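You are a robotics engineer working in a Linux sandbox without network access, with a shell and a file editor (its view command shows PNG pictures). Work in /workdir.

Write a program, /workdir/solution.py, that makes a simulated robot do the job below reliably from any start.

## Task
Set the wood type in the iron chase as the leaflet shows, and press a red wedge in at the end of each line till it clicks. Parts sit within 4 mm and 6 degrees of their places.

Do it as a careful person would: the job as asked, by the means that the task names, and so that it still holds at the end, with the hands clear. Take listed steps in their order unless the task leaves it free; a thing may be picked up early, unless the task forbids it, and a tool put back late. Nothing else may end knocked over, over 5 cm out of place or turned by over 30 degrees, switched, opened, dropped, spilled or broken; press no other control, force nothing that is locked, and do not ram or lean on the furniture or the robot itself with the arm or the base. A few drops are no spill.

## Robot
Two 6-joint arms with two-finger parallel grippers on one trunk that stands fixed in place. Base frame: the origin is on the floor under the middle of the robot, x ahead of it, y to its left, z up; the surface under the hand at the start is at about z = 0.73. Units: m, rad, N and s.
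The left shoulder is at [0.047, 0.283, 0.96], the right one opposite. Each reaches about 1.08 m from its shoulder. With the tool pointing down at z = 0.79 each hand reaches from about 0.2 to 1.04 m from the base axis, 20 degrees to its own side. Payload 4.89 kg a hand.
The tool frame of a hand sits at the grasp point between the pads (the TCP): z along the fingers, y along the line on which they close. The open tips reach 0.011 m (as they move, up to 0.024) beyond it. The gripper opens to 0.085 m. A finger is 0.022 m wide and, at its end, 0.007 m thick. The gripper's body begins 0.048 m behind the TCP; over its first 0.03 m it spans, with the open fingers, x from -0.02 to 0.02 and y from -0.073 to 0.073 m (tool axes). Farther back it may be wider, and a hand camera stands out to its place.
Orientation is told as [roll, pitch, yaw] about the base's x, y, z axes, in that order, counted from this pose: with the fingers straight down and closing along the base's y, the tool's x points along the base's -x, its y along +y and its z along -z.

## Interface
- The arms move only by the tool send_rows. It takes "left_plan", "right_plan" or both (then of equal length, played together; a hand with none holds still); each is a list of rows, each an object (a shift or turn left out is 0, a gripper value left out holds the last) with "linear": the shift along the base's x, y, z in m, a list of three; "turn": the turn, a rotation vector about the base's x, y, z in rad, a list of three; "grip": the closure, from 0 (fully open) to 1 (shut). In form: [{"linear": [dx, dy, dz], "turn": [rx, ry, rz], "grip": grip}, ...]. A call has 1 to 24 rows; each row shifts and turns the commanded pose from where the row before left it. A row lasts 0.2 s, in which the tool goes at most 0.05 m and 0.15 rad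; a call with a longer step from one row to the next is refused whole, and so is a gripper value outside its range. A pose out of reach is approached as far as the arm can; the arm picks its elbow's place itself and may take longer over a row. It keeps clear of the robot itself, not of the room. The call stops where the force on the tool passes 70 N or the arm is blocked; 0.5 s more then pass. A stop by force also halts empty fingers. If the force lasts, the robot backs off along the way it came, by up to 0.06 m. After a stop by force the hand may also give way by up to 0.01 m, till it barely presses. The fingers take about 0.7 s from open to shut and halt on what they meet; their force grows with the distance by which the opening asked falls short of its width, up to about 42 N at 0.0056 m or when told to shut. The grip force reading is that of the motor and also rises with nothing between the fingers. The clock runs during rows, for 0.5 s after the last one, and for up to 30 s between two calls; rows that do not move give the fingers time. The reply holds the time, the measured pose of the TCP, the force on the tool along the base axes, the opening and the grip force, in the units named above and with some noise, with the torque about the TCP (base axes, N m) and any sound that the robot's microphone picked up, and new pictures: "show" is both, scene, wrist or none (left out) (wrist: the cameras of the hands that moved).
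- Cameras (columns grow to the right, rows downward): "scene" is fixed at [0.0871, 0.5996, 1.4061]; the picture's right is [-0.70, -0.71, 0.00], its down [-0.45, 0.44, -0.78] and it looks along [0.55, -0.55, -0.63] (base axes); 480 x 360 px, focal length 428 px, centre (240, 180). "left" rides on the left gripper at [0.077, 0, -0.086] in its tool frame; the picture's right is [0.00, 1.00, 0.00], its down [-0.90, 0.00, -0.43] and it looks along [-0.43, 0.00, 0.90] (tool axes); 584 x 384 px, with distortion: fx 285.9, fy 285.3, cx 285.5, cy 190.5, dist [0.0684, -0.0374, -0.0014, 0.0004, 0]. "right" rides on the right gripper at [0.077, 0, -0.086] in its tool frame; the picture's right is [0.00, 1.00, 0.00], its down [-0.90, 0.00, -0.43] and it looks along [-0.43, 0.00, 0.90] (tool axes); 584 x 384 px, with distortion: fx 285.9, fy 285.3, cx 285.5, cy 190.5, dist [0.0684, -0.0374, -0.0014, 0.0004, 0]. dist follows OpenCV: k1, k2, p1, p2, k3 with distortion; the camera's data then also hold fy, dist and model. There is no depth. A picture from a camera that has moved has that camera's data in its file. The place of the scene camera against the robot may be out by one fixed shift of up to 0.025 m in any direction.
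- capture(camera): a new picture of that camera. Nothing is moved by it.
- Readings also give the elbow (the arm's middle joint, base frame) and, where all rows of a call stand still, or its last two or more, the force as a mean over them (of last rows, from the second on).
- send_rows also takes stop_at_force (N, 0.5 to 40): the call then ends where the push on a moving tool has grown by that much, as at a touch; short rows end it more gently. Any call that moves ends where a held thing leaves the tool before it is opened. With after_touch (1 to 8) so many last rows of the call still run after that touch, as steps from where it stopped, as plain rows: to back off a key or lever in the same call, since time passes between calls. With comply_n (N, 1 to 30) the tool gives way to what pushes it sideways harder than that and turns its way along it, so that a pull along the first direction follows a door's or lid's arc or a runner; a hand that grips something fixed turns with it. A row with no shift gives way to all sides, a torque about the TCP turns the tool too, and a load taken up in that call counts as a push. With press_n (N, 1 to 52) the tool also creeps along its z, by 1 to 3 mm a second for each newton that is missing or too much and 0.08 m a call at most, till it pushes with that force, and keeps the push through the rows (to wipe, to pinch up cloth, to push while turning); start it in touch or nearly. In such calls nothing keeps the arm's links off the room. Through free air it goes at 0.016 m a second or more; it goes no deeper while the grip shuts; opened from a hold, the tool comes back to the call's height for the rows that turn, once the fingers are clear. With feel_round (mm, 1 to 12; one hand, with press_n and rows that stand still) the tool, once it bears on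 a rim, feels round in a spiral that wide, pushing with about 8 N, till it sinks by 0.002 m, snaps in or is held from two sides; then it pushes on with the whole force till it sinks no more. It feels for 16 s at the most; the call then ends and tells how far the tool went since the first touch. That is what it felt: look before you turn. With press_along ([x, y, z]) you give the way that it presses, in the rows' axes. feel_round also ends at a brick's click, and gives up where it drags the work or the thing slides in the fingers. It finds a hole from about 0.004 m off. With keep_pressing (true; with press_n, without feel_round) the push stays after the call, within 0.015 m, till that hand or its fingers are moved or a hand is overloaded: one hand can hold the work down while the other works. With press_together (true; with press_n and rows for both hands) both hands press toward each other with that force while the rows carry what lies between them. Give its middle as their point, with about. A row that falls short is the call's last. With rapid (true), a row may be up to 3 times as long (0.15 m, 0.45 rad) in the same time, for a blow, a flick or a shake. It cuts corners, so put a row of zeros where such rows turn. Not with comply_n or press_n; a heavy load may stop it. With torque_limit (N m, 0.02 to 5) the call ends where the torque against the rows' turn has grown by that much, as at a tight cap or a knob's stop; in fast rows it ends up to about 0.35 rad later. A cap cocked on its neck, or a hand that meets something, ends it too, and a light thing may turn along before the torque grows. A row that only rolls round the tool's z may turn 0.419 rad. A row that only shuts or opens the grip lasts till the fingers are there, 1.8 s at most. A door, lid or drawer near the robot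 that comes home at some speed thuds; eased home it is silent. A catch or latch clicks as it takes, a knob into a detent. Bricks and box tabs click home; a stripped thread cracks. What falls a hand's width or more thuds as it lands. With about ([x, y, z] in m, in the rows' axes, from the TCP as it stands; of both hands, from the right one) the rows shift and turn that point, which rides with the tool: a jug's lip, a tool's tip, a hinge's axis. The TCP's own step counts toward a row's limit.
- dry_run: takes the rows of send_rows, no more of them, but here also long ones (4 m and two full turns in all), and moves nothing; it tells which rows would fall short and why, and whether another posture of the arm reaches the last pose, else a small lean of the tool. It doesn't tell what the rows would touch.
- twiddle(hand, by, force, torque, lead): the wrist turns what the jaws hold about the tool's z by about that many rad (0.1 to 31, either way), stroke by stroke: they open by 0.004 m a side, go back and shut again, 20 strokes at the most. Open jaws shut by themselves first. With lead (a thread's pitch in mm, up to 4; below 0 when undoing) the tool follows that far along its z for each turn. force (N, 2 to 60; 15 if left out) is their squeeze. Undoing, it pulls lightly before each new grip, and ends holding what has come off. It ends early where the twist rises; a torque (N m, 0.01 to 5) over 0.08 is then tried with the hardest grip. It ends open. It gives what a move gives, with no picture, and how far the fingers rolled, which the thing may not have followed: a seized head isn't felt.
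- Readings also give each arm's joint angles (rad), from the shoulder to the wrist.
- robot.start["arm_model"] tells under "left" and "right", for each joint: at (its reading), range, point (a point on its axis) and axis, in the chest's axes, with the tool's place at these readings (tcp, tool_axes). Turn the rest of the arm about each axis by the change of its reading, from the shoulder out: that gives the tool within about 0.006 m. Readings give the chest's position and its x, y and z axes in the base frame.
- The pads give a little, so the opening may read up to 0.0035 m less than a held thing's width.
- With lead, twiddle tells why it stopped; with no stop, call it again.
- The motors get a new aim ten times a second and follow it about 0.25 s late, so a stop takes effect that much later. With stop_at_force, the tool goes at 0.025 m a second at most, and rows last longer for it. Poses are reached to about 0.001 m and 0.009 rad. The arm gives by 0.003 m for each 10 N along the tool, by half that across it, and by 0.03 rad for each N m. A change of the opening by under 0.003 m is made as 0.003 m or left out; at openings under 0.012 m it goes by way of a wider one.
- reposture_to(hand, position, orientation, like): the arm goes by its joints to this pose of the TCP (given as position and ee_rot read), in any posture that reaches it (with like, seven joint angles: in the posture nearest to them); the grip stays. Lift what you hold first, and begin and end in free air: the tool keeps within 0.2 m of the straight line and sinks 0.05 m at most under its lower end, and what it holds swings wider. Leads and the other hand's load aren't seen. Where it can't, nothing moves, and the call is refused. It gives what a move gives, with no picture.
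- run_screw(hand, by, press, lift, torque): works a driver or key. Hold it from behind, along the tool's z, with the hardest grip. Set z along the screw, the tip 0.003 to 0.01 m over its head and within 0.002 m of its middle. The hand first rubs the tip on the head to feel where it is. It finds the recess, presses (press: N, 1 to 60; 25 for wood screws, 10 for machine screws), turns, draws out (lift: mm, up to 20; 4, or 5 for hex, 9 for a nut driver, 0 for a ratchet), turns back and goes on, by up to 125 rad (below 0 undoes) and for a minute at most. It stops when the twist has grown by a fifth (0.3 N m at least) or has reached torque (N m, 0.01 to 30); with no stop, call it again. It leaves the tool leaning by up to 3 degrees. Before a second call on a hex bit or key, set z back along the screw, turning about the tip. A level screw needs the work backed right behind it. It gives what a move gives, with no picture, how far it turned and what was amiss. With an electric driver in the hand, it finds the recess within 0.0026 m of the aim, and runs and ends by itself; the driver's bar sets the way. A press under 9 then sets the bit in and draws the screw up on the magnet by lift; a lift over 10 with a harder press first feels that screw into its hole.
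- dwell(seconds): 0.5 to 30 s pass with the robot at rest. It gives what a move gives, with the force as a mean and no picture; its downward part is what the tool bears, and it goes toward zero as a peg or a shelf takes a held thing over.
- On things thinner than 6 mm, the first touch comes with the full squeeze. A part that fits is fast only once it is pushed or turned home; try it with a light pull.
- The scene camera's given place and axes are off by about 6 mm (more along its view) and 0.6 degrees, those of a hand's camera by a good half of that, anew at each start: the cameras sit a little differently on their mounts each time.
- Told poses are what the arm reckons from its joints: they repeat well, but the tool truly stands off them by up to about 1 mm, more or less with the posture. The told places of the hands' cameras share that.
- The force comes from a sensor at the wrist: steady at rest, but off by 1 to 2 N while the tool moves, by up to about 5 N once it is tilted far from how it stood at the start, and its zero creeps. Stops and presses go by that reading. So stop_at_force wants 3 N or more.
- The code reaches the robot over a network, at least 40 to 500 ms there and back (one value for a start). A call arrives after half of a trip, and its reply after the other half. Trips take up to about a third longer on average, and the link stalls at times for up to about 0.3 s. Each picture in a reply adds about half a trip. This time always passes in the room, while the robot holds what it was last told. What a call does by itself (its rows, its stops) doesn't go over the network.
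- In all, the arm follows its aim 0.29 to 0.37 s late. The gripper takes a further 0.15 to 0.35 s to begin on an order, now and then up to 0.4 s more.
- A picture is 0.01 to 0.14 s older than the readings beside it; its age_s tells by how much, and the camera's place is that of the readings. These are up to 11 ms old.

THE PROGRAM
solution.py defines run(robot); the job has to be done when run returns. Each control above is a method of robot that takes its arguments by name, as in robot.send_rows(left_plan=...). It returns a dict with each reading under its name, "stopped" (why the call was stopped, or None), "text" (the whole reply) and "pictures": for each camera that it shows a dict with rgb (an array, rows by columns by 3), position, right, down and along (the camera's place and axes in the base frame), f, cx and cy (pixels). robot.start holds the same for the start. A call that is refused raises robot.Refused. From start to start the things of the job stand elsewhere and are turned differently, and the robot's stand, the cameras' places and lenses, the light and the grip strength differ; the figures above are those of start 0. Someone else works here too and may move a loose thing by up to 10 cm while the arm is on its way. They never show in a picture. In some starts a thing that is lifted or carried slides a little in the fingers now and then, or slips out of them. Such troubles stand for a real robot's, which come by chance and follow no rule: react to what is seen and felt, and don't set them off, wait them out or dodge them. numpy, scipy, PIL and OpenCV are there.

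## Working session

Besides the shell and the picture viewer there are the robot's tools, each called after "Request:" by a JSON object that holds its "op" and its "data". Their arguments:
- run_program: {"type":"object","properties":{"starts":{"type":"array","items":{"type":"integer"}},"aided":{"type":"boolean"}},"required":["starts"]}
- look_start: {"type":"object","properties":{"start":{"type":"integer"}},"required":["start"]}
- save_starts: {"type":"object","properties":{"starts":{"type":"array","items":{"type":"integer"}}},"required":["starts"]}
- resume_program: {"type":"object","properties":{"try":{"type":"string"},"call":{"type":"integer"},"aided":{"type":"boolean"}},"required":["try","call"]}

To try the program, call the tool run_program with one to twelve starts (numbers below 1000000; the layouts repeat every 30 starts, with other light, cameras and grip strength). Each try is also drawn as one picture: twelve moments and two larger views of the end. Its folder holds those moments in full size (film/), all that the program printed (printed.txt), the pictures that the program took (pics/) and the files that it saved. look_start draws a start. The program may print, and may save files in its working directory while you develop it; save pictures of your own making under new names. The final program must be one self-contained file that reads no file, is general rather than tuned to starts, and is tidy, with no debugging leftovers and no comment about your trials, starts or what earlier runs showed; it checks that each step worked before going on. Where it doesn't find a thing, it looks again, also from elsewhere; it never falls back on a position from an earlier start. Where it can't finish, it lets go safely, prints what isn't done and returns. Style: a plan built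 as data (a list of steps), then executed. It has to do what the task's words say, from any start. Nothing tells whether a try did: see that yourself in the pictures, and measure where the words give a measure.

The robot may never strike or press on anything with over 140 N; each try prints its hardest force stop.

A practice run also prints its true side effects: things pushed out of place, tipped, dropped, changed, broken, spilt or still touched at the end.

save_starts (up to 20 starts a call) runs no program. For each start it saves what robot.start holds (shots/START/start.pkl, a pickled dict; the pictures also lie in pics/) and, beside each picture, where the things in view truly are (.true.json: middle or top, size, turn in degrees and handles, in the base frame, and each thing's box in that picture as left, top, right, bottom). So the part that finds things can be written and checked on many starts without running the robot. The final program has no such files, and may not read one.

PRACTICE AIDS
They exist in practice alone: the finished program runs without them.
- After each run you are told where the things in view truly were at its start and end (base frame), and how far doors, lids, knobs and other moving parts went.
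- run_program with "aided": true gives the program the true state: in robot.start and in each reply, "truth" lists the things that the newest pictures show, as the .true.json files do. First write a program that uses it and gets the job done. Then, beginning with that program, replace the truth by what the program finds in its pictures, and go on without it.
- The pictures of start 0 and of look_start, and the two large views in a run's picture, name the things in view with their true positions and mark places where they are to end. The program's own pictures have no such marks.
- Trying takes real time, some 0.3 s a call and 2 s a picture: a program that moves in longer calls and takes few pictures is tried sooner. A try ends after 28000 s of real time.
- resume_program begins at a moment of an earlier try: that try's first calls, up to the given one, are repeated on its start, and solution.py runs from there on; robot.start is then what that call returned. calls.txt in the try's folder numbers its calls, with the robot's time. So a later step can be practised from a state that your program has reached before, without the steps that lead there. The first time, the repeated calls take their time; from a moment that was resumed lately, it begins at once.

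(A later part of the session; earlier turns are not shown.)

```bash
cd /workdir; cat dev/p/c_parts.py
```

```text
# ---------------------------------------------------------------------------------------------------- parts

GOOD_FIT, FAIR_FIT, CRISP = 0.2, 0.36, 0.46


def miss_distance(vertices, directions, eye, rays):
    """How far rays pass outside a convex body with edges along the given directions; negative inside."""
    worst = -np.inf
    for direction in directions:
        normal = unit(rays @ np.cross(direction, np.eye(3)).astype(np.float32))
        heights = (vertices - eye).astype(np.float32) @ np.swapaxes(normal, -1, -2)
        worst = np.maximum(worst, np.maximum(heights.min(-2), -heights.max(-2)))
    return worst


class Shape:
    """A letter block or the wedge, about its middle: x across, y along, z up."""
    GRAIN, MIDDLE = 0.2 * MM, 120

    def __init__(self, name):
        self.name, self.directions, self.glyph = name, np.eye(3), None
        self.symmetric = name in ("I", "N", "O", "S", WEDGE)
        if name == WEDGE:
            self.half = WEDGE_SIZE / 2
            (x, y, z), (cut_x, cut_z) = self.half, WEDGE_CHAMFER
            self.vertices = np.r_[corners((-x, -y, cut_z - z), (x, y, z)), corners((cut_x - x, -y, -z), (x - cut_x, y, 0))]
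            self.directions = np.r_[self.directions, unit(np.array([(cut_x, 0, cut_z), (-cut_x, 0, cut_z)]))]
        else:
            width, strokes = LETTERS[name]
            self.half = np.array([width * MM, LENGTH, TYPE_HEIGHT]) / 2
            self.vertices = corners(-self.half, self.half - RELIEF * Z)
            self.relief = np.array([self.half * (-1, -1, 1) - RELIEF * Z, self.half])
            lines = np.full((2 * self.MIDDLE + 1,) * 2, 255, np.uint8)
            strokes = [np.round(np.reshape(stroke, (-1, 2)) * MM / self.GRAIN + self.MIDDLE) for stroke in strokes]
            cv2.polylines(lines, [stroke.astype(np.int32) for stroke in strokes], False, 0)
            self.glyph = np.float32(cv2.distanceTransform(lines, cv2.DIST_L2, 0) * self.GRAIN - STROKE / 2)

    def paint(self, poses, eye, rays, blur):
        """Shares of wood, ink and red that the rays from an eye meet, with the shape at each of many poses."""
        def cover(distance):
            return np.clip(0.5 - distance / np.float32(blur), 0, 1)

        places, turns = np.array([pose.p for pose in poses]), np.array([pose.R for pose in poses])
        eye, rays = np.float32(np.einsum("hi,hij->hj", eye - places, turns)[:, None]), np.float32(rays @ turns)
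        body = cover(miss_distance(self.vertices, self.directions, eye, rays))
        if self.glyph is None:
            return np.stack([0 * body, 0 * body, body], -1)
        low, high = ((np.float32(side) - eye) / np.where(rays == 0, 1e-9, rays) for side in self.relief)
        enter, leave = np.minimum(low, high).max(-1), np.maximum(low, high).min(-1)
        nearest = miss_distance(corners(*self.relief), self.directions, eye, rays)
        spots = (eye[..., :2] + (enter + t * (leave - enter))[..., None] * rays[..., :2] for t in (0, 0.33, 0.67, 1))
        strokes = [sample(self.glyph, spot / self.GRAIN + self.MIDDLE, cv2.BORDER_REPLICATE) for spot in spots]
        ink = cover(np.maximum(nearest, np.min(strokes, 0))) * (1 - body * (eye[..., 2] < self.relief[0, 2]))
        return np.stack([body * (1 - ink), ink, 0 * body], -1)


SHAPES = {name: Shape(name) for name in [*LETTERS, WEDGE]}


class Part(Box):
    """A shape at a pose. A fit notes the picture area that it covers and that it explains (gain), the share of its
    colours that disagree (misfit) and the share of its outline that lies on edges (crisp)."""

    def __init__(self, shape, pose):
        super().__init__(pose, shape.half, (0, 0, 1) if shape.name == WEDGE else (1, 1, 0))
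        self.shape, self.name = shape, shape.name
        self.area, self.gain, self.misfit, self.crisp, self.inspected = 0.0, 0.0, np.inf, 0.0, False

    @property
    def tilt(self):
        return np.arccos(np.clip(self.pose.R[2, 2], -1, 1))

    @property
    def upright(self):
        return self.tilt < 0.02

    @property
    def plain(self):
        """Whether it is an upright letter that was seen well."""
        return self.upright and self.misfit < GOOD_FIT and self.name != WEDGE

    @property
    def shown(self):
        return self.misfit < FAIR_FIT or self.crisp > CRISP

    @property
    def flat(self):
        return self.pose.R[2] @ self.up > 0.9999

    @property
    def up(self):
        """The axis of the part that is nearest to vertical."""
        return max(FACES, key=self.pose.R[2].dot)


class Patch:
    """One picture's colours round a point, on a square of rays.

    Rays that other things hide have no weight. Known parts underneath are painted in (behind); the colours of all
    other known things go unheeded."""
    PITCH, SIZE = 0.75 * MM, 54

    def __init__(self, view, centre, boxes, part=None):
        self.eye, self.centre = view.eye.p, centre
        distance, ahead = norm(centre - self.eye), unit(centre - self.eye)
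        side = unit(np.cross(ahead, view.eye.R[:, 1]))
        self.axes, self.pixel = np.array([side, np.cross(ahead, side)]), distance / view.focal[0]
        steps = np.arange(-self.SIZE, self.SIZE + 1) * self.PITCH
        points = centre + grid(steps, steps)[..., ::-1] @ self.axes
        self.rays, uv = unit(points - self.eye), view.project(points)
        self.rgb, self.seen, self.free = (sample(image, uv) for image in (view.rgb, view.colours, view.free))
        self.heed, self.behind = np.ones_like(self.seen), np.zeros_like(self.seen)
        depth = part.cut(self.eye, self.rays, 0)[0] if part else distance - 12 * MM
        foot = part.foot if part else centre[2] - 8 * MM
        nearest = np.full(self.free.shape, np.inf)
        for box in boxes:
            if np.less(*box.cut(self.eye, ahead, 45 * MM)):
                enter, leave = box.cut(self.eye, self.rays, any(box.shows) * (0.4 * MM + self.pixel))
                hit = (enter < np.minimum(leave, nearest)) & (leave > 0)
                self.heed[hit], self.behind[hit], nearest[hit] = 1 - np.array(box.shows), 0, enter[hit]
                if box.top > foot + 2.5 * MM:
                    self.free[hit & (enter < depth - 2 * MM)] = 0
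                elif isinstance(box, Part) and hit.any():
                    self.behind[hit] = box.shape.paint([box.pose], self.eye, self.rays[hit], 2 * self.pixel)[0]
        self.heed = np.maximum(self.heed, self.behind.sum(-1, keepdims=True))
        self.weight = self.free * min(1.0, 0.2 / distance) ** 2
        core = self.weight * np.less(*part.cut(self.eye, self.rays, -2.5 * MM)) if part else self.weight * 0
        self.filled = (np.sum(core * self.seen.sum(-1)) + 1) / (core.sum() + 10)

    def project(self, points):
        rays, middle = points - self.eye, self.centre - self.eye
        return rays @ self.axes.T * (middle @ middle / (rays @ middle))[..., None] / self.PITCH + self.SIZE

    @property
    def worth(self):
        return self.weight[30:-30, 30:-30].mean()

    def smoothed(self, stride):
        """Weights, colours seen, heeded and behind, blurred to suit every stride-th ray, and the width of that blur."""
        weight = blurred(self.weight, 0.55 * stride)
        seen = blurred(self.seen * self.weight[..., None], 0.55 * stride) / (weight[..., None] + 1e-6)
        behind = blurred(self.behind, 0.55 * stride) * self.heed
        return weight, seen, self.heed, behind, np.hypot(1.8 * stride * self.PITCH, 1.5 * self.pixel)

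    def near(self, part, stride, margin):
        """The eye and the rays that pass near a part, with what smoothed gives for them."""
        *images, blur = self.smoothed(stride)
        rays, weight, *colours = (image[::stride, ::stride] for image in (self.rays, *images))
        use = np.less(*part.cut(self.eye, rays, margin)) & (weight > 0.01)
        weight = weight[use] * (stride * self.PITCH / MM) ** 2
        return self.eye, rays[use], weight, *(image[use] for image in colours), blur


def mismatch(shape, poses, pixels):
    """Weighted differences between the shape at each pose and the pictures, and the area that it covers."""
    errors, area = [np.zeros((len(poses), 0))], 0
    for eye, rays, weight, seen, heed, behind, blur in pixels:
        if len(rays):
            painted = shape.paint(poses, eye, rays, blur)
            cover = painted.sum(-1, keepdims=True)
            error = painted - cover * seen + (1 - cover) * (behind - heed * seen)
            errors.append((error * np.sqrt(weight)[:, None]).reshape(len(poses), -1))
            area += cover[0, :, 0] @ weight
    return np.concatenate(errors, 1), area


def rate(part, patches, stride=2):
    pixels = [patch.near(part, stride, 2 * MM) for patch in patches]
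    errors, part.area = mismatch(part.shape, [part.pose], pixels)
    without = sum(((behind - heed * seen) ** 2).sum(1) @ weight for _, _, weight, seen, heed, behind, _ in pixels)
    part.gain = without - (errors ** 2).sum()
    part.misfit = (errors ** 2).sum() / part.area if part.area > 50 else np.inf
    return part


def unevenness(wedge, patches):
    """How much of the shading on a wedge its flat faces leave unexplained; least when the chamfers lie right."""
    cut_x, cut_z = WEDGE_CHAMFER
    normals = np.r_[FACES, unit(np.array([(cut_z, 0, -cut_x), (-cut_z, 0, -cut_x)]))]
    reach = (wedge.shape.vertices @ normals.T).max(0)
    within = overall = 1e-9
    for patch in patches:
        slope = patch.rays @ wedge.pose.R @ normals.T + 1e-9
        face = np.where(slope < 0, (reach - normals @ wedge.pose.local(patch.eye)) / slope, -np.inf).argmax(-1)
        use = np.less(*wedge.cut(patch.eye, patch.rays, 2 * MM)) & (patch.weight > 0)
        use &= cv2.erode(patch.seen[..., 2], np.ones((5, 5))) > 0.6
        face, light, weight = face[use], np.log(patch.rgb[use].sum(-1) + 10), patch.weight[use]
        if len(face):
            means = np.bincount(face, weight * light) / (np.bincount(face, weight) + 1e-9)
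            within += (light - means[face]) ** 2 @ weight
            overall += (light - np.average(light, weights=weight)) ** 2 @ weight
    return within / overall


# How far a fit may shift a part along, and turn it about, three axes.
FREELY = np.array([20 * MM] * 3 + [0.5] * 3)
ON_THE_LEVEL = np.array([20 * MM, 20 * MM, 0, 0, 0, 0.5])
IN_THE_POCKET = np.array([20 * MM, MM, 0, 0, 0, 0.01])
IN_THE_FINGERS = np.array([0.6 * MM, 0.3 * MM, 0.6 * MM, 0, 0.02, 0])
ACROSS_THE_PICTURE = np.array([5 * MM, 5 * MM, 0, 0, 0, 0.02])


def fit_part(part, patches, spread, strides, axes=np.eye(3)):
    """The part, moved to where it best matches the patches, and rated."""
    def moved(pose, change):
        return pose.moved(axes @ change[:3], axes @ change[3:])

    free = spread > 0
    sizes = np.array([0.2 * MM] * 3 + [0.012] * 3)
    pose, change, prior = part.pose, np.zeros(6), 2 / spread[free] ** 2
    for stride in strides:
        pixels = [patch.near(Part(part.shape, pose), stride, (1.5 + stride) * MM) for patch in patches]
        for _ in range(2):
            errors, _ = mismatch(part.shape, [pose] + [moved(pose, step) for step in np.diag(sizes)[free]], pixels)
            slope = (errors[1:] - errors[0]) / sizes[free, None]
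            step = -np.linalg.solve(slope @ slope.T + np.diag(prior), slope @ errors[0] + prior * change[free])
            change[free] += 1.3 * step / max(1, np.abs(step / sizes[free]).max() / 12)
            pose = moved(part.pose, change)
    return rate(Part(part.shape, pose), patches, strides[-1])


def outline(part, eye):
    """Points along those edges of a block that face an eye, in the block's frame."""
    low, high = part.shape.vertices[[0, -1]]
    eye = part.pose.local(eye)
    return strew([(a, b) for a, b in itertools.combinations(part.shape.vertices, 2) if np.sum(a != b) == 1
                  and np.any((a == b) & np.where(a == low, eye < low, eye > high))], 2 * MM)


def fit_outline(part, patches, spread, axes=np.eye(3)):
    """A letter block, moved till its edges lie on edges of any colour, and rated."""
    def moved(x):
        change = np.zeros(6)
        change[free] = x
        return part.pose.moved(axes @ change[:3], axes @ change[3:])

    def model(x):
        return [Edges(patch, moved(x)(points)) for patch, points in zip(patches, outlines)]

    free, outlines = spread > 0, [outline(part, patch.eye) for patch in patches]
    x, _ = fit_edges(model, np.zeros(free.sum()), spread[free] / 8, (4, 3, 2, 2))
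    fit, hits, in_sight = rate(Part(part.shape, moved(x)), patches), 0, 10
    for edges in model(x):
        (found, _, weight), uv = edges.match(2), edges.view.project(edges.points[0])
        hits += weight @ ramp(norm(found - uv), 1.2, 0.6) / EDGE_WEIGHT
        in_sight += sample(cv2.erode(edges.view.free, np.ones((5, 5))), uv).sum()
    fit.crisp = hits / in_sight
    return fit


def refit(part, patches, spread, axes=np.eye(3)):
    """A part fitted anew near its pose: by its colours or, where glare spoils them or no letter shows, by its outline."""
    fit = fit_part(part, patches, spread, (3, 2, 1), axes)
    if not patches or part.name == WEDGE or fit.shown and fit.tilt < 0.3:
        return fit
    outlined = fit_outline(fit if fit.shown else part, patches, spread, axes)
    return outlined if outlined.crisp > CRISP else fit


def turns_with(ups, count):
    """Turns that bring each of these directions of a part upright, at so many headings."""
    raised = turn([turn_between(up, Z) for up in ups])
    return np.concatenate([turn(2 * np.pi * k / count * Z) @ raised for k in range(count)])


def sphere(count):
    z, angle = 1 - 2 * (np.arange(count) + 0.5) / count, np.arange(count) * np.pi * (3 - np.sqrt(5))
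    return np.c_[np.sqrt(1 - z * z) * np.cos(angle), np.sqrt(1 - z * z) * np.sin(angle), z]


UPRIGHT = turns_with([Z], 30)
ANY_WAY = turns_with(np.r_[FACES, sphere(60)], 18)


def guesses(shapes, turns, patches, solids, count):
    """The parts, among all these shapes and turns near the patches' centre and outside the solids, that explain most."""
    centre, stride = patches[0].centre, 3
    shifts = grid(*[np.arange(-18, 19, 3) * MM] * 3).reshape(-1, 3)
    room = np.min([box.distance(centre + shifts) for box in solids], 0)
    shifts = shifts[(norm(shifts) < 19 * MM) & (room >= min(5 * MM, np.median(room)))]
    spots = grid(*[np.arange(-36, 37, stride)] * 2).reshape(-1, 2)
    spots = spots[norm(spots) < 37] + Patch.SIZE
    gains = np.zeros((len(shapes), len(turns), len(shifts)), np.float32)
    for patch in patches:
        weight, seen, heed, behind, blur = patch.smoothed(stride)
        without = ((behind - heed * seen) ** 2 - seen ** 2).sum(-1, keepdims=True)
        favour = weight[..., None] * (without - 0.85 + 2 * seen)
        favour = sample(np.float32(favour), spots + (shifts @ patch.axes.T / Patch.PITCH)[:, None])
        rays = patch.rays[spots[:, 1], spots[:, 0]]
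        for (gain, shape), first in itertools.product(zip(gains, shapes), range(0, len(turns), 100)):
            painted = shape.paint([Pose(centre, R) for R in turns[first:first + 100]], patch.eye, rays, blur)
            gain[first:first + 100] += painted.reshape(len(painted), -1) @ favour.reshape(len(shifts), -1).T
    found = []
    for index in np.argsort(-gains.max(2), axis=None)[:40 * count]:
        kind, k = divmod(index, len(turns))
        twins = [turns[k], turns[k] @ HALF_TURN.R][:1 + shapes[kind].symmetric]
        if not any(other.shape is shapes[kind] and np.sum(other.pose.R * R) > 2.8 for other in found for R in twins):
            found.append(Part(shapes[kind], Pose(centre + shifts[gains[kind, k].argmax()], turns[k])))
            if len(found) == count:
                break
    return found


class Traces:
    """Where on a grid of points the pictures show wood, ink or red that no known thing explains."""

    def __init__(self, views, points, boxes):
        self.points, flat = points, points.reshape(-1, 3)
        self.total, rows = np.zeros(len(flat)), []
        for view in views:
            uv, distance = view.project(flat), norm(flat - view.eye.p)
            weight, colours = sample(view.free, uv) * np.minimum(1, 0.25 / distance) ** 2, sample(view.colours, uv)
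            index = np.flatnonzero(weight * colours.sum(-1) > 0.1 * weight)
            self.total += weight
            rows.append((index, weight[index], colours[index], np.tile(view.eye.p, (len(index), 1))))
        self.index, self.weight, self.colours, self.eyes = map(np.concatenate, zip(*rows))
        self.rays, self.amount = unit(flat[self.index] - self.eyes), self.colours.sum(-1)
        self.open = np.ones(points.shape[:-1], bool)
        for box in boxes:
            self.explain(box)

    def explain(self, box):
        shows = np.array(box.shows) > 0
        left = np.flatnonzero(self.colours @ shows > 0.05)
        enter, leave = box.cut(self.eyes[left], self.rays[left], 2 * MM)
        self.colours[left[(enter < leave) & (leave > 0)]] *= ~shows

    def dismiss(self, point):
        self.open &= norm((self.points - point)[..., :2]) > 14 * MM

    def strongest(self):
        """The point with the clearest trace of a part, or None."""
        def smooth(values):
            return blurred(values.reshape(self.open.shape), 1.8)

        left = self.colours.sum(-1)
        colour, hidden = (smooth(np.bincount(self.index, self.weight * share, self.total.size))
                          for share in (np.minimum(left, 1), 1 - left / self.amount))
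        heat = self.open * colour / (np.maximum(smooth(self.total) - hidden, 0.7 * smooth(self.total)) + 0.15)
        return self.points[np.unravel_index(heat.argmax(), heat.shape)] if heat.max() > 0.45 else None
```

```bash
cd /workdir; cat dev/p/d_bench.py dev/p/e_arm.py
```

```text
# ---------------------------------------------------------------------------------------------------- the bench

CLUTTER = (0.25, 0.5, 0.25)


class Bench:
    """Where the board, the chase and the parts are believed to be."""

    def __init__(self):
        self.board = self.chase = None
        self.loose, self.seated, self.strays = [], {}, []

    def find_board(self, views, about, leeway, sweep, pitch):
        board, score = find_rectangle(views, lambda view: 1.5 * view.mat - 0.5, MAT, about, leeway,
                                      np.linspace(-sweep, sweep, 31), pitch)
        if score > 0.2:
            self.board = board
        return score > 0.2

    def find_chase(self, views):
        def iron(view):
            return 1 - 2 * np.minimum(view.mat + view.colours[..., 0] + view.colours[..., 2], 1)

        middle = self.board.moved(CHASE[2] * Z)
        chase, _ = find_rectangle(views, iron, CHASE, middle, 0.15, np.linspace(-0.4, 0.4, 41), 2 * MM)
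        self.move_chase(chase.at_height(self.board.p[2]))

    def move_chase(self, chase):
        for part in self.seated.values():
            part.pose = chase @ self.chase.inverse() @ part.pose
        self.chase = chase

    def chase_edges(self, view):
        """The chase's outline and its pockets' rims, in its own frame, as far as no part hides them."""
        found = []
        for edges in (chase_outline(self.chase.local(view.eye.p)), POCKET_RIMS):
            rays = self.chase(edges[0]) - view.eye.p
            hidden = [np.less(*part.cut(view.eye.p, rays, 3 * MM)) for part in self.parts]
            found.append(edges[:, ~np.any(hidden + [np.zeros(len(rays), bool)], 0)])
        return found

    def calibrate(self, views):
        """Adjusts both cameras' mounts, the board and the chase together; tells whether the pictures agree."""
        cameras = list({id(view.camera): view.camera for view in views}.values())
        pads, irons = zip(*[([view.tool(edges) for edges in pad_edges(view.gap)], self.chase_edges(view))
                            for view in views])

        def model(x):
            board, chase = level_pose(x[1], x[2], x[0], x[3]), level_pose(x[4], x[5], x[0], x[6])
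            mounts, edges = dict(zip(map(id, cameras), x[7:].reshape(-1, 6))), []
            for view, (long, ends), (outline, rims) in zip(views, pads, irons):
                view.remount(mounts[id(view.camera)])
                edges += [Edges(view, long, BLUE, True, on_hand=True), Edges(view, ends, BLUE, False, on_hand=True),
                          Edges(view, board(MAT_EDGES), GREEN, True), Edges(view, chase(outline), NOT_MAT, True),
                          Edges(view, chase(rims), GREY, False)]
            return edges

        start = np.r_[self.board.p[2], self.board.p[:2], self.board.yaw, self.chase.p[:2], self.chase.yaw,
                      np.ravel([camera.mount for camera in cameras])]
        x, share = fit_edges(model, start, np.r_[3 * MM, [0.05] * 6, [0.01] * (len(start) - 7)], (8, 5, 3, 2, 2))
        self.board = level_pose(x[1], x[2], x[0], x[3])
        self.move_chase(level_pose(x[4], x[5], x[0], x[6]))
        for camera, mount in zip(cameras, x[7:].reshape(-1, 6)):
            camera.mount = mount
        for view in views:
            view.develop()
        return share > 0.7

    def track_chase(self, view):
        """Corrects the chase's pose from one close picture; tells whether it was still about there."""
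        def model(x):
            chase = level_pose(x[0], x[1], self.chase.p[2], x[2])
            return [Edges(view, chase(outline), NOT_MAT, True), Edges(view, chase(rims), GREY, False)]

        outline, rims = self.chase_edges(view)
        x, share = fit_edges(model, np.r_[self.chase.p[:2], self.chase.yaw], np.array([MM, MM, 0.006]),
                             (6, 4, 3, 2))
        if share > 0.5:
            self.move_chase(level_pose(x[0], x[1], self.chase.p[2], x[2]))
        return share > 0.5

    @property
    def parts(self):
        return self.loose + list(self.seated.values())

    def missing(self):
        return STOCK - Counter(part.name for part in self.parts)

    def doubtful(self):
        """The loose parts that need a close look: all but plainly upright letters, and any beyond the stock."""
        count, found = Counter(part.name for part in self.seated.values()), []
        for part in sorted(self.loose, key=lambda part: (not part.upright, part.misfit)):
            count[part.name] += 1
            if not (part.inspected or part.plain) or count[part.name] > STOCK[part.name]:
                found.append(part)
        return found

    def fixtures(self):
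        """The board and its frame, the table, what stands behind and beside the board, and the chase."""
        (x, y), (cx, cy, cz) = MAT / 2, CHASE * (0.5, 0.5, 1)
        ox, oy, table = x + FRAME, y + FRAME, -BOARD_HEIGHT
        boxes = [box_in(self.board, (-x, -y, table), (x, y, 0)),
                 box_in(self.board, (-1, -1, table - 0.1), (1, 1, table)),
                 box_in(self.board, (ox + ROOM_BEHIND, -1, table), (1, 1, 0.04), CLUTTER),
                 box_in(self.board @ Pose(np.array([ox + ROOM_BEHIND, 0, table]), turn(0.26 * Y)),
                        (0, -1, 0), (0.5, 1, 0.32), CLUTTER),
                 box_in(self.chase, (-cx, -cy, 0), (cx, cy, cz - POCKET_DEPTH), (0, 1, 0))]
        for side in (1, -1):
            boxes += [box_in(self.board, (-ox, side * y, table), (ox, side * oy, 0), (1, 1, 0)),
                      box_in(self.board, (side * x, -y, table), (side * ox, y, 0), (1, 1, 0)),
                      box_in(self.board, (-0.2, side * (oy + ROOM_BESIDE), table), (1, side, 0.13), CLUTTER)]
        walls = [cx, *[(1 - line) * POCKET_PITCH + side * POCKET_WIDTH / 2 for line in range(3) for side in (1, -1)], -cx]
        boxes += [box_in(self.chase, (a, -cy, 0), (b, cy, cz), (b == -cx, 1, 0)) for a, b in zip(walls[::2], walls[1::2])]
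        return boxes + [box_in(self.chase, (a, side * length / 2, 0), (b, side * cy, cz), (0, 1, 0))
                        for a, b, length in zip(walls[1::2], walls[2::2], POCKET_LENGTHS) for side in (1, -1)]

    def boxes(self, but=None):
        return self.fixtures() + [part for part in self.parts if part is not but]

    def solids(self):
        """The boxes that are known to be filled."""
        return [box for box in self.fixtures() if box.shows is not CLUTTER] + list(self.seated.values())

    def on_chase(self, part):
        return np.all(np.abs(self.chase.local(part.pose.p))[:2] < CHASE[:2] / 2)

    def patches(self, views, centre, part=None, count=4):
        """The best few patches round a point or a part; those in which glare washes the part out count less."""
        probes = centre + 12 * MM * FACES
        views = sorted((view for view in views if view.sees(probes) > 0.3), key=lambda view: norm(view.eye.p - centre))
        boxes = self.boxes(but=part)
        patches = [Patch(view, centre, boxes, part) for view in views[:count + 2]]
        fullest = max((patch.filled for patch in patches), default=0)
        for patch in patches if fullest > 0.6 else ():
            patch.weight *= min(1, 1.1 * patch.filled / fullest) ** 4
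        return sorted((patch for patch in patches if patch.worth > 0.02), key=lambda patch: -patch.worth)[:count]

    def levelled(self, part, patches):
        """The fit of a part with a face flat on what is under it, or None if it is far from that."""
        flat = Part(part.shape, part.pose.moved(0, turn_between(part.pose.R @ part.up, Z)))
        tops = [box.top for box in self.boxes() if box.distance(flat.pose.at_height(box.top).p) < 2 * MM]
        drop = min((top - flat.foot for top in tops), key=abs)
        flat.pose = flat.pose.moved(drop * Z)
        return fit_part(flat, patches, ON_THE_LEVEL, (3, 2, 2)) if abs(drop) < 12 * MM else None

    def leans(self, part):
        """Whether a part is well off the level and touches two things without sinking into any."""
        nearest, second = part.gaps(self.boxes())[:2]
        return part.pose.R[2] @ part.up < 0.98 and -3 * MM < nearest and second < 3 * MM

    def favoured(self, fit, patches):
        """A fit with its gain raised if the part could rest so and its faces or its outline bear that out, and
        lowered if it would lie inside something."""
        if fit.name == WEDGE:
            fit.gain -= 0.08 * fit.area * unevenness(fit, patches)
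        elif fit.flat or self.leans(fit):
            outlined = fit_outline(fit, patches, ON_THE_LEVEL if fit.flat else FREELY)
            fit = fit if fit.plain or outlined.crisp < CRISP else outlined
            worth = sum(patch.worth for patch in patches)
            fit.gain += (200 if fit.flat else 160) * worth * ramp(outlined.crisp, CRISP - 0.06, CRISP + 0.06)
        fit.gain += fit.area * (0.03 * fit.flat - ramp(-fit.gaps(self.solids())[0], 4 * MM, 10 * MM))
        return fit

    def refine(self, part, patches):
        """The best fit near a guess, leaning or flat. A wedge is tried on all four sides."""
        fits = []
        for roll in np.arange(4 if part.name == WEDGE else 1) * np.pi / 2:
            free = fit_part(Part(part.shape, part.pose @ Pose(np.zeros(3), turn(roll * Y))), patches, FREELY, (3, 2, 2))
            fits += [free, self.levelled(free, patches)]
        return max((self.favoured(fit, patches) for fit in fits if fit), key=lambda fit: fit.gain)

    def identify(self, views, point, turns, shapes):
        """The part that best explains the pictures round a point, or None if none does."""
        patches = self.patches(views, point)
        if not patches:
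            return None
        found = guesses(shapes, turns, patches[:3], self.solids(), 5 if turns is UPRIGHT else 16)
        first = max((fit_part(part, patches, FREELY, (3,)) for part in found[:2]), key=lambda part: part.gain)
        patches = self.patches(views, first.pose.p, first, 5) or patches
        found = sorted((fit_part(part, patches, FREELY, (3,)) for part in found), key=lambda part: -part.gain)
        found = found[:2 if found[0].name == WEDGE else (len(found) + 1) // 2]
        best = max((self.refine(part, patches) for part in found), key=lambda part: part.gain)
        return best if best.gain > 0.1 * best.area and best.misfit < 2 * FAIR_FIT else None

    def has_room_for(self, part):
        return all(norm(part.pose.p - other.pose.p) > 13 * MM for other in self.parts)

    def replace(self, old, new):
        self.loose = [part for part in self.loose if part is not old] + [new] * (new is not None)

    def inspect(self, cases):
        """Settles what lies at each (part or None, point, close views); hidden letters are told by elimination."""
        unread = []
        for part, point, views in cases:
            self.replace(part, None)
            if part and part.name == WEDGE:
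                found = self.identify(views, point, ANY_WAY, [part.shape])
            else:
                found = self.identify(views, point, UPRIGHT, list(SHAPES.values()))
            if found and (found.plain or part and found.name == part.name == WEDGE):
                found.inspected = True
            else:
                found = found or part
                unread.append((found, point, views))
            self.replace(None, found)
        vague = [part for part, _, _ in unread]
        names = list((STOCK - Counter(part.name for part in self.parts if part not in vague)).elements())
        readings = []
        for part, point, views in unread:
            self.replace(part, None)
            fits = {name: self.identify(views, point, ANY_WAY, [SHAPES[name]]) for name in set(names)}
            readings.append([fits[name] for name in names])
            self.replace(None, part)
        self.loose = [part for part in self.loose if part not in vague]
        gains = np.reshape([fit.gain if fit else 0 for row in readings for fit in row], (len(unread), len(names)))
        chosen = filter(None, [readings[i][k] for i, k in zip(*linear_sum_assignment(gains, maximize=True))])
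        for found in sorted(chosen, key=lambda part: -part.gain):
            if self.has_room_for(found):
                found.inspected = True
                self.replace(None, found)

    def traces(self, views, near=None, radius=np.inf):
        """Unexplained traces of parts on and round the board, or only near a point."""
        x, y = MAT / 2 + FRAME
        steps = [np.arange(-x - 0.15, x + ROOM_BEHIND, 3 * MM), np.arange(-y - ROOM_BESIDE, y + ROOM_BESIDE, 3 * MM)]
        if near is not None:
            steps = [step[np.abs(step - middle) < radius] for step, middle in zip(steps, self.board.local(near))]
        traces = Traces(views, self.board(grid(*steps, np.array([-1, 11, 23, 35]) * MM)), self.boxes())
        for point in self.strays:
            traces.dismiss(point)
        return traces

    def gone(self, part, views):
        """Whether the pictures show clearly that a loose part is no longer where it was."""
        patches = self.patches(views, part.pose.p, part)
        rated = rate(Part(part.shape, part.pose), patches)
        return (rated.area > 300 and rated.misfit > max(FAIR_FIT, 1.5 * part.misfit)
                and (part.name == WEDGE or not fit_outline(part, patches, IN_THE_FINGERS).shown))

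    def seen_in(self, place, views):
        """The fit of a place's part, begun where it should stand."""
        part = Part(SHAPES[place.name], place.pose(self.chase))
        return refit(part, self.patches(views, part.pose.p, self.seated.get(place, part)), IN_THE_POCKET, part.pose.R)

    def take_stock(self, views):
        """Strikes off the loose parts that the pictures no longer show, and adds those that they newly do.

        Traces that fit no part, and points over set letters that look covered, are noted as strays."""
        self.loose = [part for part in self.loose if not self.gone(part, views)]
        traces, known = self.traces(views), list(self.loose)
        for _ in range(40):
            point = traces.strongest()
            if point is None:
                break
            part = self.identify(views, point, UPRIGHT, list(SHAPES.values()))
            traces.dismiss(point)
            if part and self.has_room_for(part):
                self.loose.append(part)
                traces.explain(part)
            else:
                self.strays.append(point)
        for part in [part for part in self.loose if part not in known]:
            self.replace(part, None)
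            patches = self.patches(views, part.pose.p, part)
            self.replace(None, self.refine(part, patches) if patches else part)

        covered = []
        for place, part in self.seated.items():
            seen = self.seen_in(place, views)
            if seen.plain:
                part.pose = seen.pose
            elif seen.area > 300:
                covered.append((seen.misfit, part.pose.at_height(part.top + TYPE_HEIGHT / 2).p))
        self.strays += [point for _, point in sorted(covered, key=lambda item: -item[0])[:3]]

# ---------------------------------------------------------------------------------------------------- the arms

class Mishap(Exception):
    """Something did not go as expected; the point, if any, is where to look before trying again."""

    def __init__(self, what, point=None):
        super().__init__(what)
        self.point = point


def hand_turn(yaw, lean=(0, 0, 0)):
    return turn(lean) @ turn(yaw * Z) @ DOWN


def yaw_and_lean(R):
    lean = turn_between(-Z, R[:, 2])
    return turn_of(turn(-lean) @ R @ DOWN)[2], lean


def way_between(start, goal, step):
    """Tool poses from start to goal, a row apart. The wrist never turns through the back."""
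    (yaw0, lean0), (yaw1, lean1) = yaw_and_lean(start.R), yaw_and_lean(goal.R)
    count = int(max(norm(goal.p - start.p) / step, (abs(yaw1 - yaw0) + norm(lean1 - lean0)) / 0.14)) + 1
    return [Pose(start.p + t * (goal.p - start.p), hand_turn(yaw0 + t * (yaw1 - yaw0), lean0 + t * (lean1 - lean0)))
            for t in np.linspace(0, 1, count + 1)]


def hand_boxes(shut, opened):
    """Middles and half sizes of boxes, in the tool frame, round all that the hand fills between two openings."""
    tip, inner, outer = tip_length(shut) / MM, shut / MM / 2, opened / MM / 2
    spans = [((-11, side * inner, tip - back), (11, side * (outer + thickness), tip - front))
             for thickness, front, back in ((7.5, 0, 6), (11, 5, 10), (14, 9, 40)) for side in (1, -1)]
    spans += [((-18, -outer - 35, -45), (18, outer + 35, tip - 35)),
              ((-22, -outer / 2 - 60, -92), (22, outer / 2 + 60, -40)),
              ((-42, -42, -315), (42, 42, -88)),
              ((-58, -22, -120), (-28, 22, -77)),
              ((58, -25, -125), (103, 25, -78))]
    low, high = np.moveaxis(np.array(spans) * MM, 1, 0)
    return np.array([(low + high) / 2, np.abs(high - low) / 2])


def clearances(obstacles, tools, bodies):
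    """For each tool pose, with its boxes, the least distance to the obstacles, up to 10 mm."""
    bodies = np.array(bodies)
    turns = np.array([tool.R for tool in tools])
    centres = np.array([tool.p for tool in tools])[:, None] + bodies[:, 0] @ turns.swapaxes(1, 2)
    least, radii = np.full(len(tools), 10 * MM), norm(bodies[:, 1])
    for obstacle in obstacles:
        i, k = np.nonzero((obstacle.distance(centres) - radii < least[:, None]) & (least > -3 * MM)[:, None])
        np.minimum.at(least, i, obstacle.separation(centres[i, k], turns[i], bodies[i, 1, k]))
    return least


class Arm:
    """One arm: its readings, its reach and its moves."""

    def __init__(self, robot, side):
        self.robot, self.side, self.camera, self.heard = robot, side, Camera(), ""
        self.read(robot.start)
        self.lens = self.tool.inverse() @ self.view().eye
        self.base = np.add(robot.start["arm_model"][side]["point"][0], robot.start["chest position"])
        self.sign = np.sign(self.base[1])
        self.home, self.rest = self.tool, Pose(np.array([0.45, 0.45 * self.sign, 1.02]), DOWN)

    def read(self, reply):
        def reading(name):
            return np.array(reply[f"{self.side}_{name}"], float)

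        self.reply, self.gap, self.force = reply, float(reading("finger_gap")), reading("wrist_force")
        self.tool = Pose(reading("position"), Rotation.from_euler("xyz", reading("ee_rot")).as_matrix() @ DOWN)
        self.heard += str(reply.get("heard") or "")

    def view(self):
        return View(self.reply["pictures"][self.side], self.camera, self.tool, self.gap)

    def reaches(self, *poses):
        """Whether the arm gets to the poses without stretching out, winding its wrist up, lowering it to the bench or
        coming near the other arm at rest."""
        for pose in poses:
            hand = pose.p - HAND_LENGTH * pose.R[:, 2]
            out, offset = (hand - self.base)[:2], ARM_OFFSET * self.sign
            pan = np.arctan2(out[1], out[0]) + np.arcsin(np.clip(offset / norm(out), -1, 1))
            across = np.array([-np.sin(pan), np.cos(pan), 0])
            ahead = unit(np.cross(pose.R[:, 2], across))
            wrist = hand - WRIST_LENGTH * ahead
            roll = np.arctan2(pose.R[:, 1] @ ahead, -pose.R[:, 0] @ ahead)
            if not (0.25 < norm(wrist - self.base + offset * across) < ARM_LENGTH - 0.015 and abs(roll) < 2.8
                    and wrist[2] > BOARD_TOP + 0.13 and abs(yaw_and_lean(pose.R)[0]) < 2.6
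                    and norm((np.array([pose.p, hand]) - self.rest.p * (1, -1, 1))[:, :2]).min() > 0.24):
                return False
        return True

    def raised(self, pose, rise):
        """A pose so much higher, and nearer to the shoulder if the reach asks for that."""
        inward = unit((self.base - pose.p) * (1, 1, 0))
        poses = [pose.moved(rise * (Z + share * inward)) for share in (0, 0.15, 0.3, 0.5)]
        return next(filter(self.reaches, poses), poses[0])

    def viewpoint(self, point, distance, yaw, lean):
        """The tool pose that puts a point in the middle of the picture, leaning outward by so much."""
        R = hand_turn(yaw, lean * np.cross(unit((point - self.base) * (1, 1, 0)), Z))
        return Pose(point - R @ (self.lens.p + distance * self.lens.R[:, 2]), R)

    def send(self, rows, look=False, **options):
        """Plays rows, with a picture at their end if asked; tells whether they ran without a stop."""
        for first in range(0, len(rows), 24):
            if look and first + 24 >= len(rows):
                options["show"] = "wrist"
            self.read(self.robot.send_rows(**{f"{self.side}_plan": rows[first:first + 24]}, **options))
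            if self.reply["stopped"]:
                return False
        return True

    def move(self, *goals, step=0.045, gap=None, look=False, **options):
        """Goes straight from goal to goal, beginning where the tool was last measured."""
        ways = [way_between(a, b, step) for a, b in zip((self.tool,) + goals, goals)]
        rows = [{"linear": (b.p - a.p).tolist(), "turn": turn_of(b.R @ a.R.T).tolist()}
                for way in ways for a, b in zip(way, way[1:])]
        rows += [{"linear": [0, 0, 0]} for _ in range(3 * look)]
        if gap is not None:
            rows[0]["grip"] = self.closure(gap)
        return self.send(rows, look, **options)

    def set_gap(self, gap):
        return self.send([{"grip": self.closure(gap)}])

    @staticmethod
    def closure(gap):
        return float(np.clip(1 - gap / FULL_GAP, 0, 1))
```

```bash
cd /workdir; cat dev/p/f_planner.py; cat dev/x_dev.py dev/x_drop.py
```

```text
# ---------------------------------------------------------------------------------------------------- planning

APPROACH, LIFT, MAX_LEAN = 45 * MM, 35 * MM, np.radians(58)
TIPS_ABOVE_FOOT = POCKET_DEPTH + 1.5 * MM


@dataclass(frozen=True)
class Place:
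    """A place in the chase: the line, and the count from its right end. The last of a line is its wedge's."""
    line: int
    index: int

    @property
    def name(self):
        return [*WORDS[self.line], WEDGE][self.index]

    def __str__(self):
        return f"the {self.name} of {WORDS[self.line]}"

    def pose(self, chase):
        """Where the part stands when all before it are pushed together."""
        half = SHAPES[self.name].half
        before = sum(2 * SHAPES[name].half[0] for name in WORDS[self.line][:self.index])
        y = before + half[0] - POCKET_LENGTHS[self.line] / 2 + (MM if self.name == WEDGE else 0)
        return chase @ level_pose((1 - self.line) * POCKET_PITCH, y, CHASE[2] - POCKET_DEPTH + half[2], -np.pi / 2)

    def holds(self, part, chase):
        """Whether a part stands in this place, the right way round."""
        off = self.pose(chase).inverse() @ part.pose
        turned = min(norm(turn_of(R)) for R in [off.R, off.R @ HALF_TURN.R][:1 + part.shape.symmetric])
        return norm(off.p) < 3.5 * MM and turned < 0.08


@dataclass(eq=False)
class Grasp:
    """A way to hold a part: the tool's pose in the part's frame, the width held and the opening to come with."""
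    hold: Pose
    width: float
    opening: float
    merit: float

    def __post_init__(self):
        self.boxes = hand_boxes(self.width, self.opening)


def grasps(shape, axis, angle, offsets, depths):
    """Grasps that close along an axis of a shape and come in at an angle to its top, with the camera on either side.

    The finger tips end at each depth past the shape's middle, shifted sideways by each offset."""
    closing, width = np.eye(3)[axis], 2 * shape.half[axis]
    ahead = turn(angle * closing) @ -Z
    aside = np.cross(closing, ahead) * (-1 if axis else 1)
    low, high = shape.vertices.min(0), shape.vertices.max(0)
    face = grid(*[np.arange(a + MM / 2, b, MM) if k != axis else [0.0] for k, (a, b) in enumerate(zip(low, high))])
    for offset, depth in itertools.product(offsets, depths):
        touch = np.sum((np.abs(face @ aside - offset) < FINGER_WIDTH / 2) & (face @ ahead < depth - 2 * MM))
        for side, play in itertools.product((1, -1), (10 * MM, 5.5 * MM)) if touch >= 45 else ():
            R = np.array([np.cross(side * closing, ahead), side * closing, ahead]).T
            hold = Pose(offset * aside + (depth - tip_length(width)) * ahead, R)
            yield Grasp(hold, width, width + play, min(touch, 160) / 250 - abs(offset) / 0.04 + play / 0.03)


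def setting_grasps(shape):
    """Grasps for setting a part: the fingers stay above the chase and clear of the letter before it.

    Those that lean along the line are for places at the end of an arm's reach."""
    for angle, shift in itertools.product((0, -0.15, 0.15, -0.28), np.arange(0, 8, 2.5) * MM):
        x = min(0, shape.half[0] - FINGER_WIDTH / 2 - 1.5 * MM - max(angle, 0) * shape.half[2]) - shift
        z = TIPS_ABOVE_FOOT - shape.half[2] + abs(angle) * FINGER_WIDTH / 2
        offset, _, rise = turn(-angle * Y) @ (x, 0, z)
        for grasp in grasps(shape, 1, angle, [offset], [-rise]):
            grasp.merit -= 4 * abs(angle)
            yield grasp


def moving_grasps(shape, pose, ups):
    """Grasps by which a part at this pose can be taken up and then stood with one of these axes up."""
    found = []
    for axis, quarter, degrees in itertools.product((1, 0), range(4), (0, 12, 24, 35, 45, 55, 66, 78)):
        angle = np.radians(90 * quarter + degrees)
        back = turn(angle * np.eye(3)[axis]) @ Z
        if min(pose.R[2] @ back, np.max(ups @ back)) > np.cos(MAX_LEAN):
            found += grasps(shape, axis, angle, np.arange(-9, 10, 3) * MM, np.arange(-4, 6, 2) * MM)
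    return found


@dataclass
class Move:
    """An arm takes a part, seen at this pose, and sets it in the chase or, if given, at a stop on the mat."""
    arm: Arm
    part: Part
    pose: Pose
    grasp: Grasp
    merit: float
    stop: Pose = None


class Planner:
    """Finds how a part gets to its place: at once, or by stops at which it is turned or changes hands."""

    def __init__(self, bench, arms):
        self.bench, self.arms, self.failed = bench, arms, []

    def ranked(self, part, options, least):
        """Those (pose, grasp, merit) with that much room for the hand, with room and lean counted in, best first."""
        if not options:
            return []
        tools = [pose @ grasp.hold for pose, grasp, _ in options]
        room = clearances(self.bench.boxes(but=part), tools, [grasp.boxes for _, grasp, _ in options])
        return sorted(((pose, grasp, merit + min(clear, 4 * MM) / 0.003 - 0.8 * (1 + tool.R[2, 2]))
                       for (pose, grasp, merit), tool, clear in zip(options, tools, room) if clear >= least),
                      key=lambda option: -option[2])

    def can_work(self, arm, tool):
        if any(arm is who and norm(tool.p - bad.p) < 8 * MM and np.sum(tool.R * bad.R) > 2.98 for who, bad in self.failed):
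            return False
        return arm.reaches(tool, tool.moved(-APPROACH * tool.R[:, 2]), tool.moved(LIFT * Z))

    def direct(self, part, pose, setters, least):
        """The best move from a pose straight into the chase, given the arms that can set it by each grasp, or None."""
        twins = [pose, pose @ HALF_TURN][:1 + part.shape.symmetric] if pose.R[2, 2] > np.cos(MAX_LEAN) else []
        options = [(twin, grasp, grasp.merit) for twin in twins for grasp, arms in setters.items() if arms]
        moves = (Move(arm, part, twin, grasp, merit - abs(yaw_and_lean((twin @ grasp.hold).R)[0]) / 20
                      - norm(pose.p - arm.base) / 2)
                 for twin, grasp, merit in self.ranked(part, options, least) for arm in setters[grasp]
                 if self.can_work(arm, twin @ grasp.hold))
        return max(itertools.islice(moves, 12), key=lambda move: move.merit, default=None)

    def free_spots(self, part, arms):
        """Points on the mat or just before the board, well apart, that have room and that one of the arms reaches."""
        x, y = MAT / 2 - 22 * MM
        across = np.linspace(-y, y, 64)
        points = self.bench.board(np.r_[grid(np.linspace(-x, x, 22), across, [0.0]).reshape(-1, 3),
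                                        grid([-x - 80 * MM], across, [-BOARD_HEIGHT]).reshape(-1, 3)])
        room = np.min([box.distance(points + 6 * MM * Z) for box in self.bench.boxes(but=part)
                       if box.top > self.bench.board.p[2] + MM], 0)
        merit = np.where(room > 30 * MM, np.minimum(room, 0.055) / 0.1 - norm(points - part.pose.p), -np.inf)
        spots = []
        while len(spots) < 10 and merit.max() > -np.inf:
            spot = points[merit.argmax()]
            if any(arm.reaches(Pose(spot + 0.08 * Z, DOWN)) for arm in arms):
                spots.append((spot, merit.max()))
            merit[norm(points - spot) < 45 * MM] = -np.inf
        return spots

    def stops(self, part, held, ups, spots, least):
        """Ways to stand a part, held by one of the grasps, with one of these axes up, best first."""
        options = []
        for (grasp, merit), up in itertools.product(held, ups):
            if -grasp.hold.R[:, 2] @ up > np.cos(MAX_LEAN):
                height = np.abs(up) @ part.half
                options += [(Pose(spot + height * Z, R), grasp, merit + near - 20 * height)
                            for R in turns_with([up], 12) for spot, near in spots]
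        return self.ranked(part, options, least)

    def by_stop(self, part, pose, ups, spots, least, goes_on):
        """The best move to a stop with one of these axes up from which the part can go on, or None."""
        options = [(pose, grasp, grasp.merit) for grasp in moving_grasps(part.shape, pose, ups)]
        ground, takers, held = [box_in(Pose(np.zeros(3)), (-1, -1, -1), (1, 1, 0))], {}, []
        for _, grasp, merit in self.ranked(part, options, least):
            if len(held) < 8 and all(np.sum(grasp.hold.R * other.hold.R) < 2.999 for other in takers):
                up = ups[np.argmin(ups @ grasp.hold.R[:, 2])]
                stood = Pose(np.abs(up) @ part.half * Z, turn(turn_between(up, Z))) @ grasp.hold
                if clearances(ground, [stood], [grasp.boxes])[0] > 2 * MM:
                    takers[grasp] = [arm for arm in self.arms if self.can_work(arm, pose @ grasp.hold)]
                    held += [(grasp, merit)] if takers[grasp] else []
        tried = set()
        for stop, grasp, merit in self.stops(part, held, ups, spots, MM):
            arms = [arm for arm in takers[grasp] if self.can_work(arm, stop @ grasp.hold)]
            key = np.round(np.r_[stop.p, stop.R.ravel()], 3).tobytes()
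            if arms and key not in tried:
                tried.add(key)
                if goes_on(stop):
                    return Move(min(arms, key=lambda arm: norm(pose.p - arm.base)), part, pose, grasp, merit, stop)
            if len(tried) > 20:
                break
        return None

    def best(self, parts, place):
        """The first move of the shortest way to bring one of these parts to the place, or None.

        A part of another kind, or one that is too hemmed in for that, is only moved aside."""
        home = place.pose(self.bench.chase)
        setters = {grasp: [arm for arm in self.arms if self.can_work(arm, home @ grasp.hold)]
                   for grasp in setting_grasps(SHAPES[place.name])}

        def at_once(part, pose, least):
            return self.direct(part, pose, setters, least)

        def by_one_stop(part, pose, least):
            return self.by_stop(part, pose, Z[None], self.free_spots(part, set().union(*setters.values())), least,
                                lambda stop: at_once(part, stop, 2 * MM))

        def by_two_stops(part, pose, least):
            return self.by_stop(part, pose, np.array([X, -X, Y, -Y]), self.free_spots(part, self.arms), least,
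                                lambda stop: by_one_stop(part, stop, 1.5 * MM))

        def aside(part, pose, least):
            return self.by_stop(part, pose, FACES, self.free_spots(part, self.arms), least, lambda stop: True)

        for least, way in itertools.product((1.3 * MM, 0, -2.5 * MM), (at_once, by_one_stop, by_two_stops, aside)):
            moves = [way(part, part.pose, least) for part in parts if part.name == place.name or way is aside]
            if any(moves):
                return max(filter(None, moves), key=lambda move: move.merit)
        return None


# ======== development instrumentation (never part of the final program)
import pickle as _pk, time as _tm, functools as _ft, traceback as _tb
_LOG=open('dev.txt','w',buffering=1); _VIEWS=[]; _NOW=[0.0,0]
np.set_printoptions(precision=1,suppress=True,linewidth=200)
def _say(*a): print('%6.1f #%d'%tuple(_NOW),*a,file=_LOG)
def _d(p): return p and f"{p.name[:1]}{np.degrees(p.tilt):.0f}:{p.misfit:.2f}@{np.round(p.pose.p*1000).astype(int).tolist()}y{np.degrees(p.pose.yaw):.0f}"
def _wrap(cls,name):
    def deco(f):
        old=getattr(cls,name)
        setattr(cls,name,_ft.wraps(old)(lambda *a,**k:f(old,*a,**k)))
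    return deco
@_wrap(Arm,'send')
def _(old,self,rows,look=False,**o):
    p0=self.tool.p; ok=old(self,rows,look,**o); _NOW[0]=self.reply['time_s']; _NOW[1]+=(len(rows)+23)//24
    want=np.sum([r.get('linear',[0,0,0]) for r in rows],0)
    if o or not ok or self.reply.get('heard') or len(rows)==1:
        _say('    .',self.side[0],o,'want',want*1000,'miss',(self.tool.p-p0-want)*1000,'z%.1f'%(self.tool.p[2]*1000),'F',self.force,'gap%.1f'%(self.gap*1000),str(self.reply['stopped'] or '')[:70],self.reply.get('heard') or '')
    return ok
@_wrap(Arm,'view')
def _(old,self):
    v=old(self); pic=self.reply['pictures'][self.side]
    if not _VIEWS or _VIEWS[-1]['t']!=self.reply['time_s'] or _VIEWS[-1]['side']!=self.side:
        import inspect; job=_JOB[0] if _JOB else None; b=job and job.bench
        _VIEWS.append(dict(t=self.reply['time_s'],side=self.side,tag='/'.join(f.function for f in inspect.stack()[2:8] if f.function not in('_','<lambda>')),pic={**pic,'rgb':cv2.imencode('.png',pic['rgb'])[1]},p=self.tool.p,R=self.tool.R,gap=self.gap,truth=self.reply.get('truth'),
            mount=self.camera.mount.copy(),white=self.camera.white.copy(),
            bench=b and b.chase and dict(board=(b.board.p,b.board.R),chase=(b.chase.p,b.chase.R),loose=[(p.name,p.pose.p,p.pose.R) for p in b.loose],seated=[((k.line,k.index),p.pose.p,p.pose.R) for k,p in b.seated.items()]),
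            held=job and job.held and (job.held.part.name,job.held.grasp.hold.p,job.held.grasp.hold.R)))
    return v
_JOB=[]
@_wrap(Job,'__init__')
def _(old,self,robot): old(self,robot); _JOB.append(self)
@_wrap(Bench,'take_stock')
def _(old,self,views):
    k=list(self.loose); old(self,views); _say('stock v%d'%(len(_VIEWS)-1),len(self.parts),'-',[_d(p) for p in k if p not in self.loose],'+',[_d(p) for p in self.loose if p not in k],'strays',[np.round(p*1000) for p in self.strays])
@_wrap(Bench,'identify')
def _(old,self,views,point,turns,shapes):
    r=old(self,views,point,turns,shapes)
    if turns is ANY_WAY: _say('  inspect v%d'%(len(_VIEWS)-1),np.round(point*1000),''.join(s.name[0] for s in shapes),_d(r))
    return r
_fe=fit_edges
def fit_edges(model,start,spread,reaches):
    x,s=_fe(model,start,spread,reaches)
    if start.any(): _say('  edges share %.2f'%s,'moved',(x-start)[:7]*1000)
    return x,s
@_wrap(Planner,'best')
def _(old,self,parts,place):
    t=_tm.process_time(); m=old(self,parts,place)
    if m:
        T=m.pose@m.grasp.hold; y,l=yaw_and_lean(T.R); s=f"{m.arm.side} {_d(m.part)} w{m.grasp.width*1000:.0f}/{m.grasp.opening*1000:.0f} yaw{np.degrees(y):.0f} lean{np.degrees(norm(l)):.0f} clear{1000*clearances(self.bench.boxes(but=m.part),[T],[m.grasp.boxes])[0]:.1f}"
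        if m.stop: y,l=yaw_and_lean((m.stop@m.grasp.hold).R); s+=f" -> {np.round(m.stop.p*1000)} yaw{np.degrees(y):.0f} lean{np.degrees(norm(l)):.0f} up{Part(m.part.shape,m.stop).up}"
    _say('PLAN',place,m and s,'%.1fs'%(_tm.process_time()-t)); return m
_fp=refit
def refit(part,patches,spread,axes=np.eye(3)):
    r=_fp(part,patches,spread,axes); f=__import__('sys')._getframe(1); who=f.f_code.co_name
    if f.f_back.f_code.co_name!='take_stock' or (r.area>300 and not r.plain): _say('  '+who,'v%d'%(len(_VIEWS)-1),r.name,'misfit %.2f crisp %.2f area %.0f'%(r.misfit,r.crisp,r.area),'shift',(r.pose.p-part.pose.p)@axes*1000,'turn',np.degrees(turn_of(r.pose.R@part.pose.R.T)@axes))
    return r
_at=attempt
def attempt(robot,job,action,*args):
    m=_at(robot,job,action,*args)
    if m: _say('MISHAP',m)
    return m
_run=run
def run(robot):
    try: _run(robot)
    finally:
        _say('cpu %.0f'%_tm.process_time(),'views',len(_VIEWS)); _pk.dump(_VIEWS,open('views.pkl','wb'))
@_wrap(Job,'travel')
def _(old,self,goal,**o):
    a=self.arm; y0=yaw_and_lean(a.tool.R); p0=a.tool.p
    try: old(self,goal,**o)
    except Mishap:
        y,l=yaw_and_lean(goal.R); y1,l1=yaw_and_lean(a.tool.R)
        _say('TRAVEL',a.side,'from',p0*1000,np.degrees(y0[0]),np.degrees(y0[1]),'to',goal.p*1000,np.degrees(y),np.degrees(l),'got',a.tool.p*1000,np.degrees(y1),np.degrees(l1),'q',np.array(a.reply[a.side+'_joint angles'])*57.3,a.reply['text'][:400]); raise
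# ======== practice only: lets go of parts over the chase
_RNG=[]; _COUNT=[0,0]
@_wrap(Job,'insert')
def _(old,self,place):
    if not _RNG: _RNG.append(np.random.default_rng(int(abs(self.arm.home.p).sum()*1e4)))
    rng=_RNG[0]; _COUNT[0]+=1
    if _COUNT[0]>3 and _COUNT[0]-_COUNT[1]>1 and rng.random()<0.45:
        _COUNT[1]=_COUNT[0]; b=self.bench; arm=self.arm
        tgt=list(b.seated.values())[rng.integers(len(b.seated))].pose.p if rng.random()<0.6 else place.pose(b.chase).p
        pose=Pose(tgt+np.r_[rng.uniform(-0.025,0.025,2),0],place.pose(b.chase).R).at_height(place.pose(b.chase).p[2]+0.034).moved(0,rng.uniform(-0.7,0.7)*rng.integers(2)*Z)
        if arm.reaches(pose@self.held.grasp.hold):
            self.travel(pose@self.held.grasp.hold); _say('FORCED DROP',place,b.chase.local(pose.p)*1000)
            arm.set_gap(0.05); arm.move(arm.tool.moved(np.r_[rng.uniform(-0.012,0.012,2),0.012]),step=0.02); arm.set_gap(0)
            raise Mishap('forced drop',arm.tool.p)
    return old(self,place)
```

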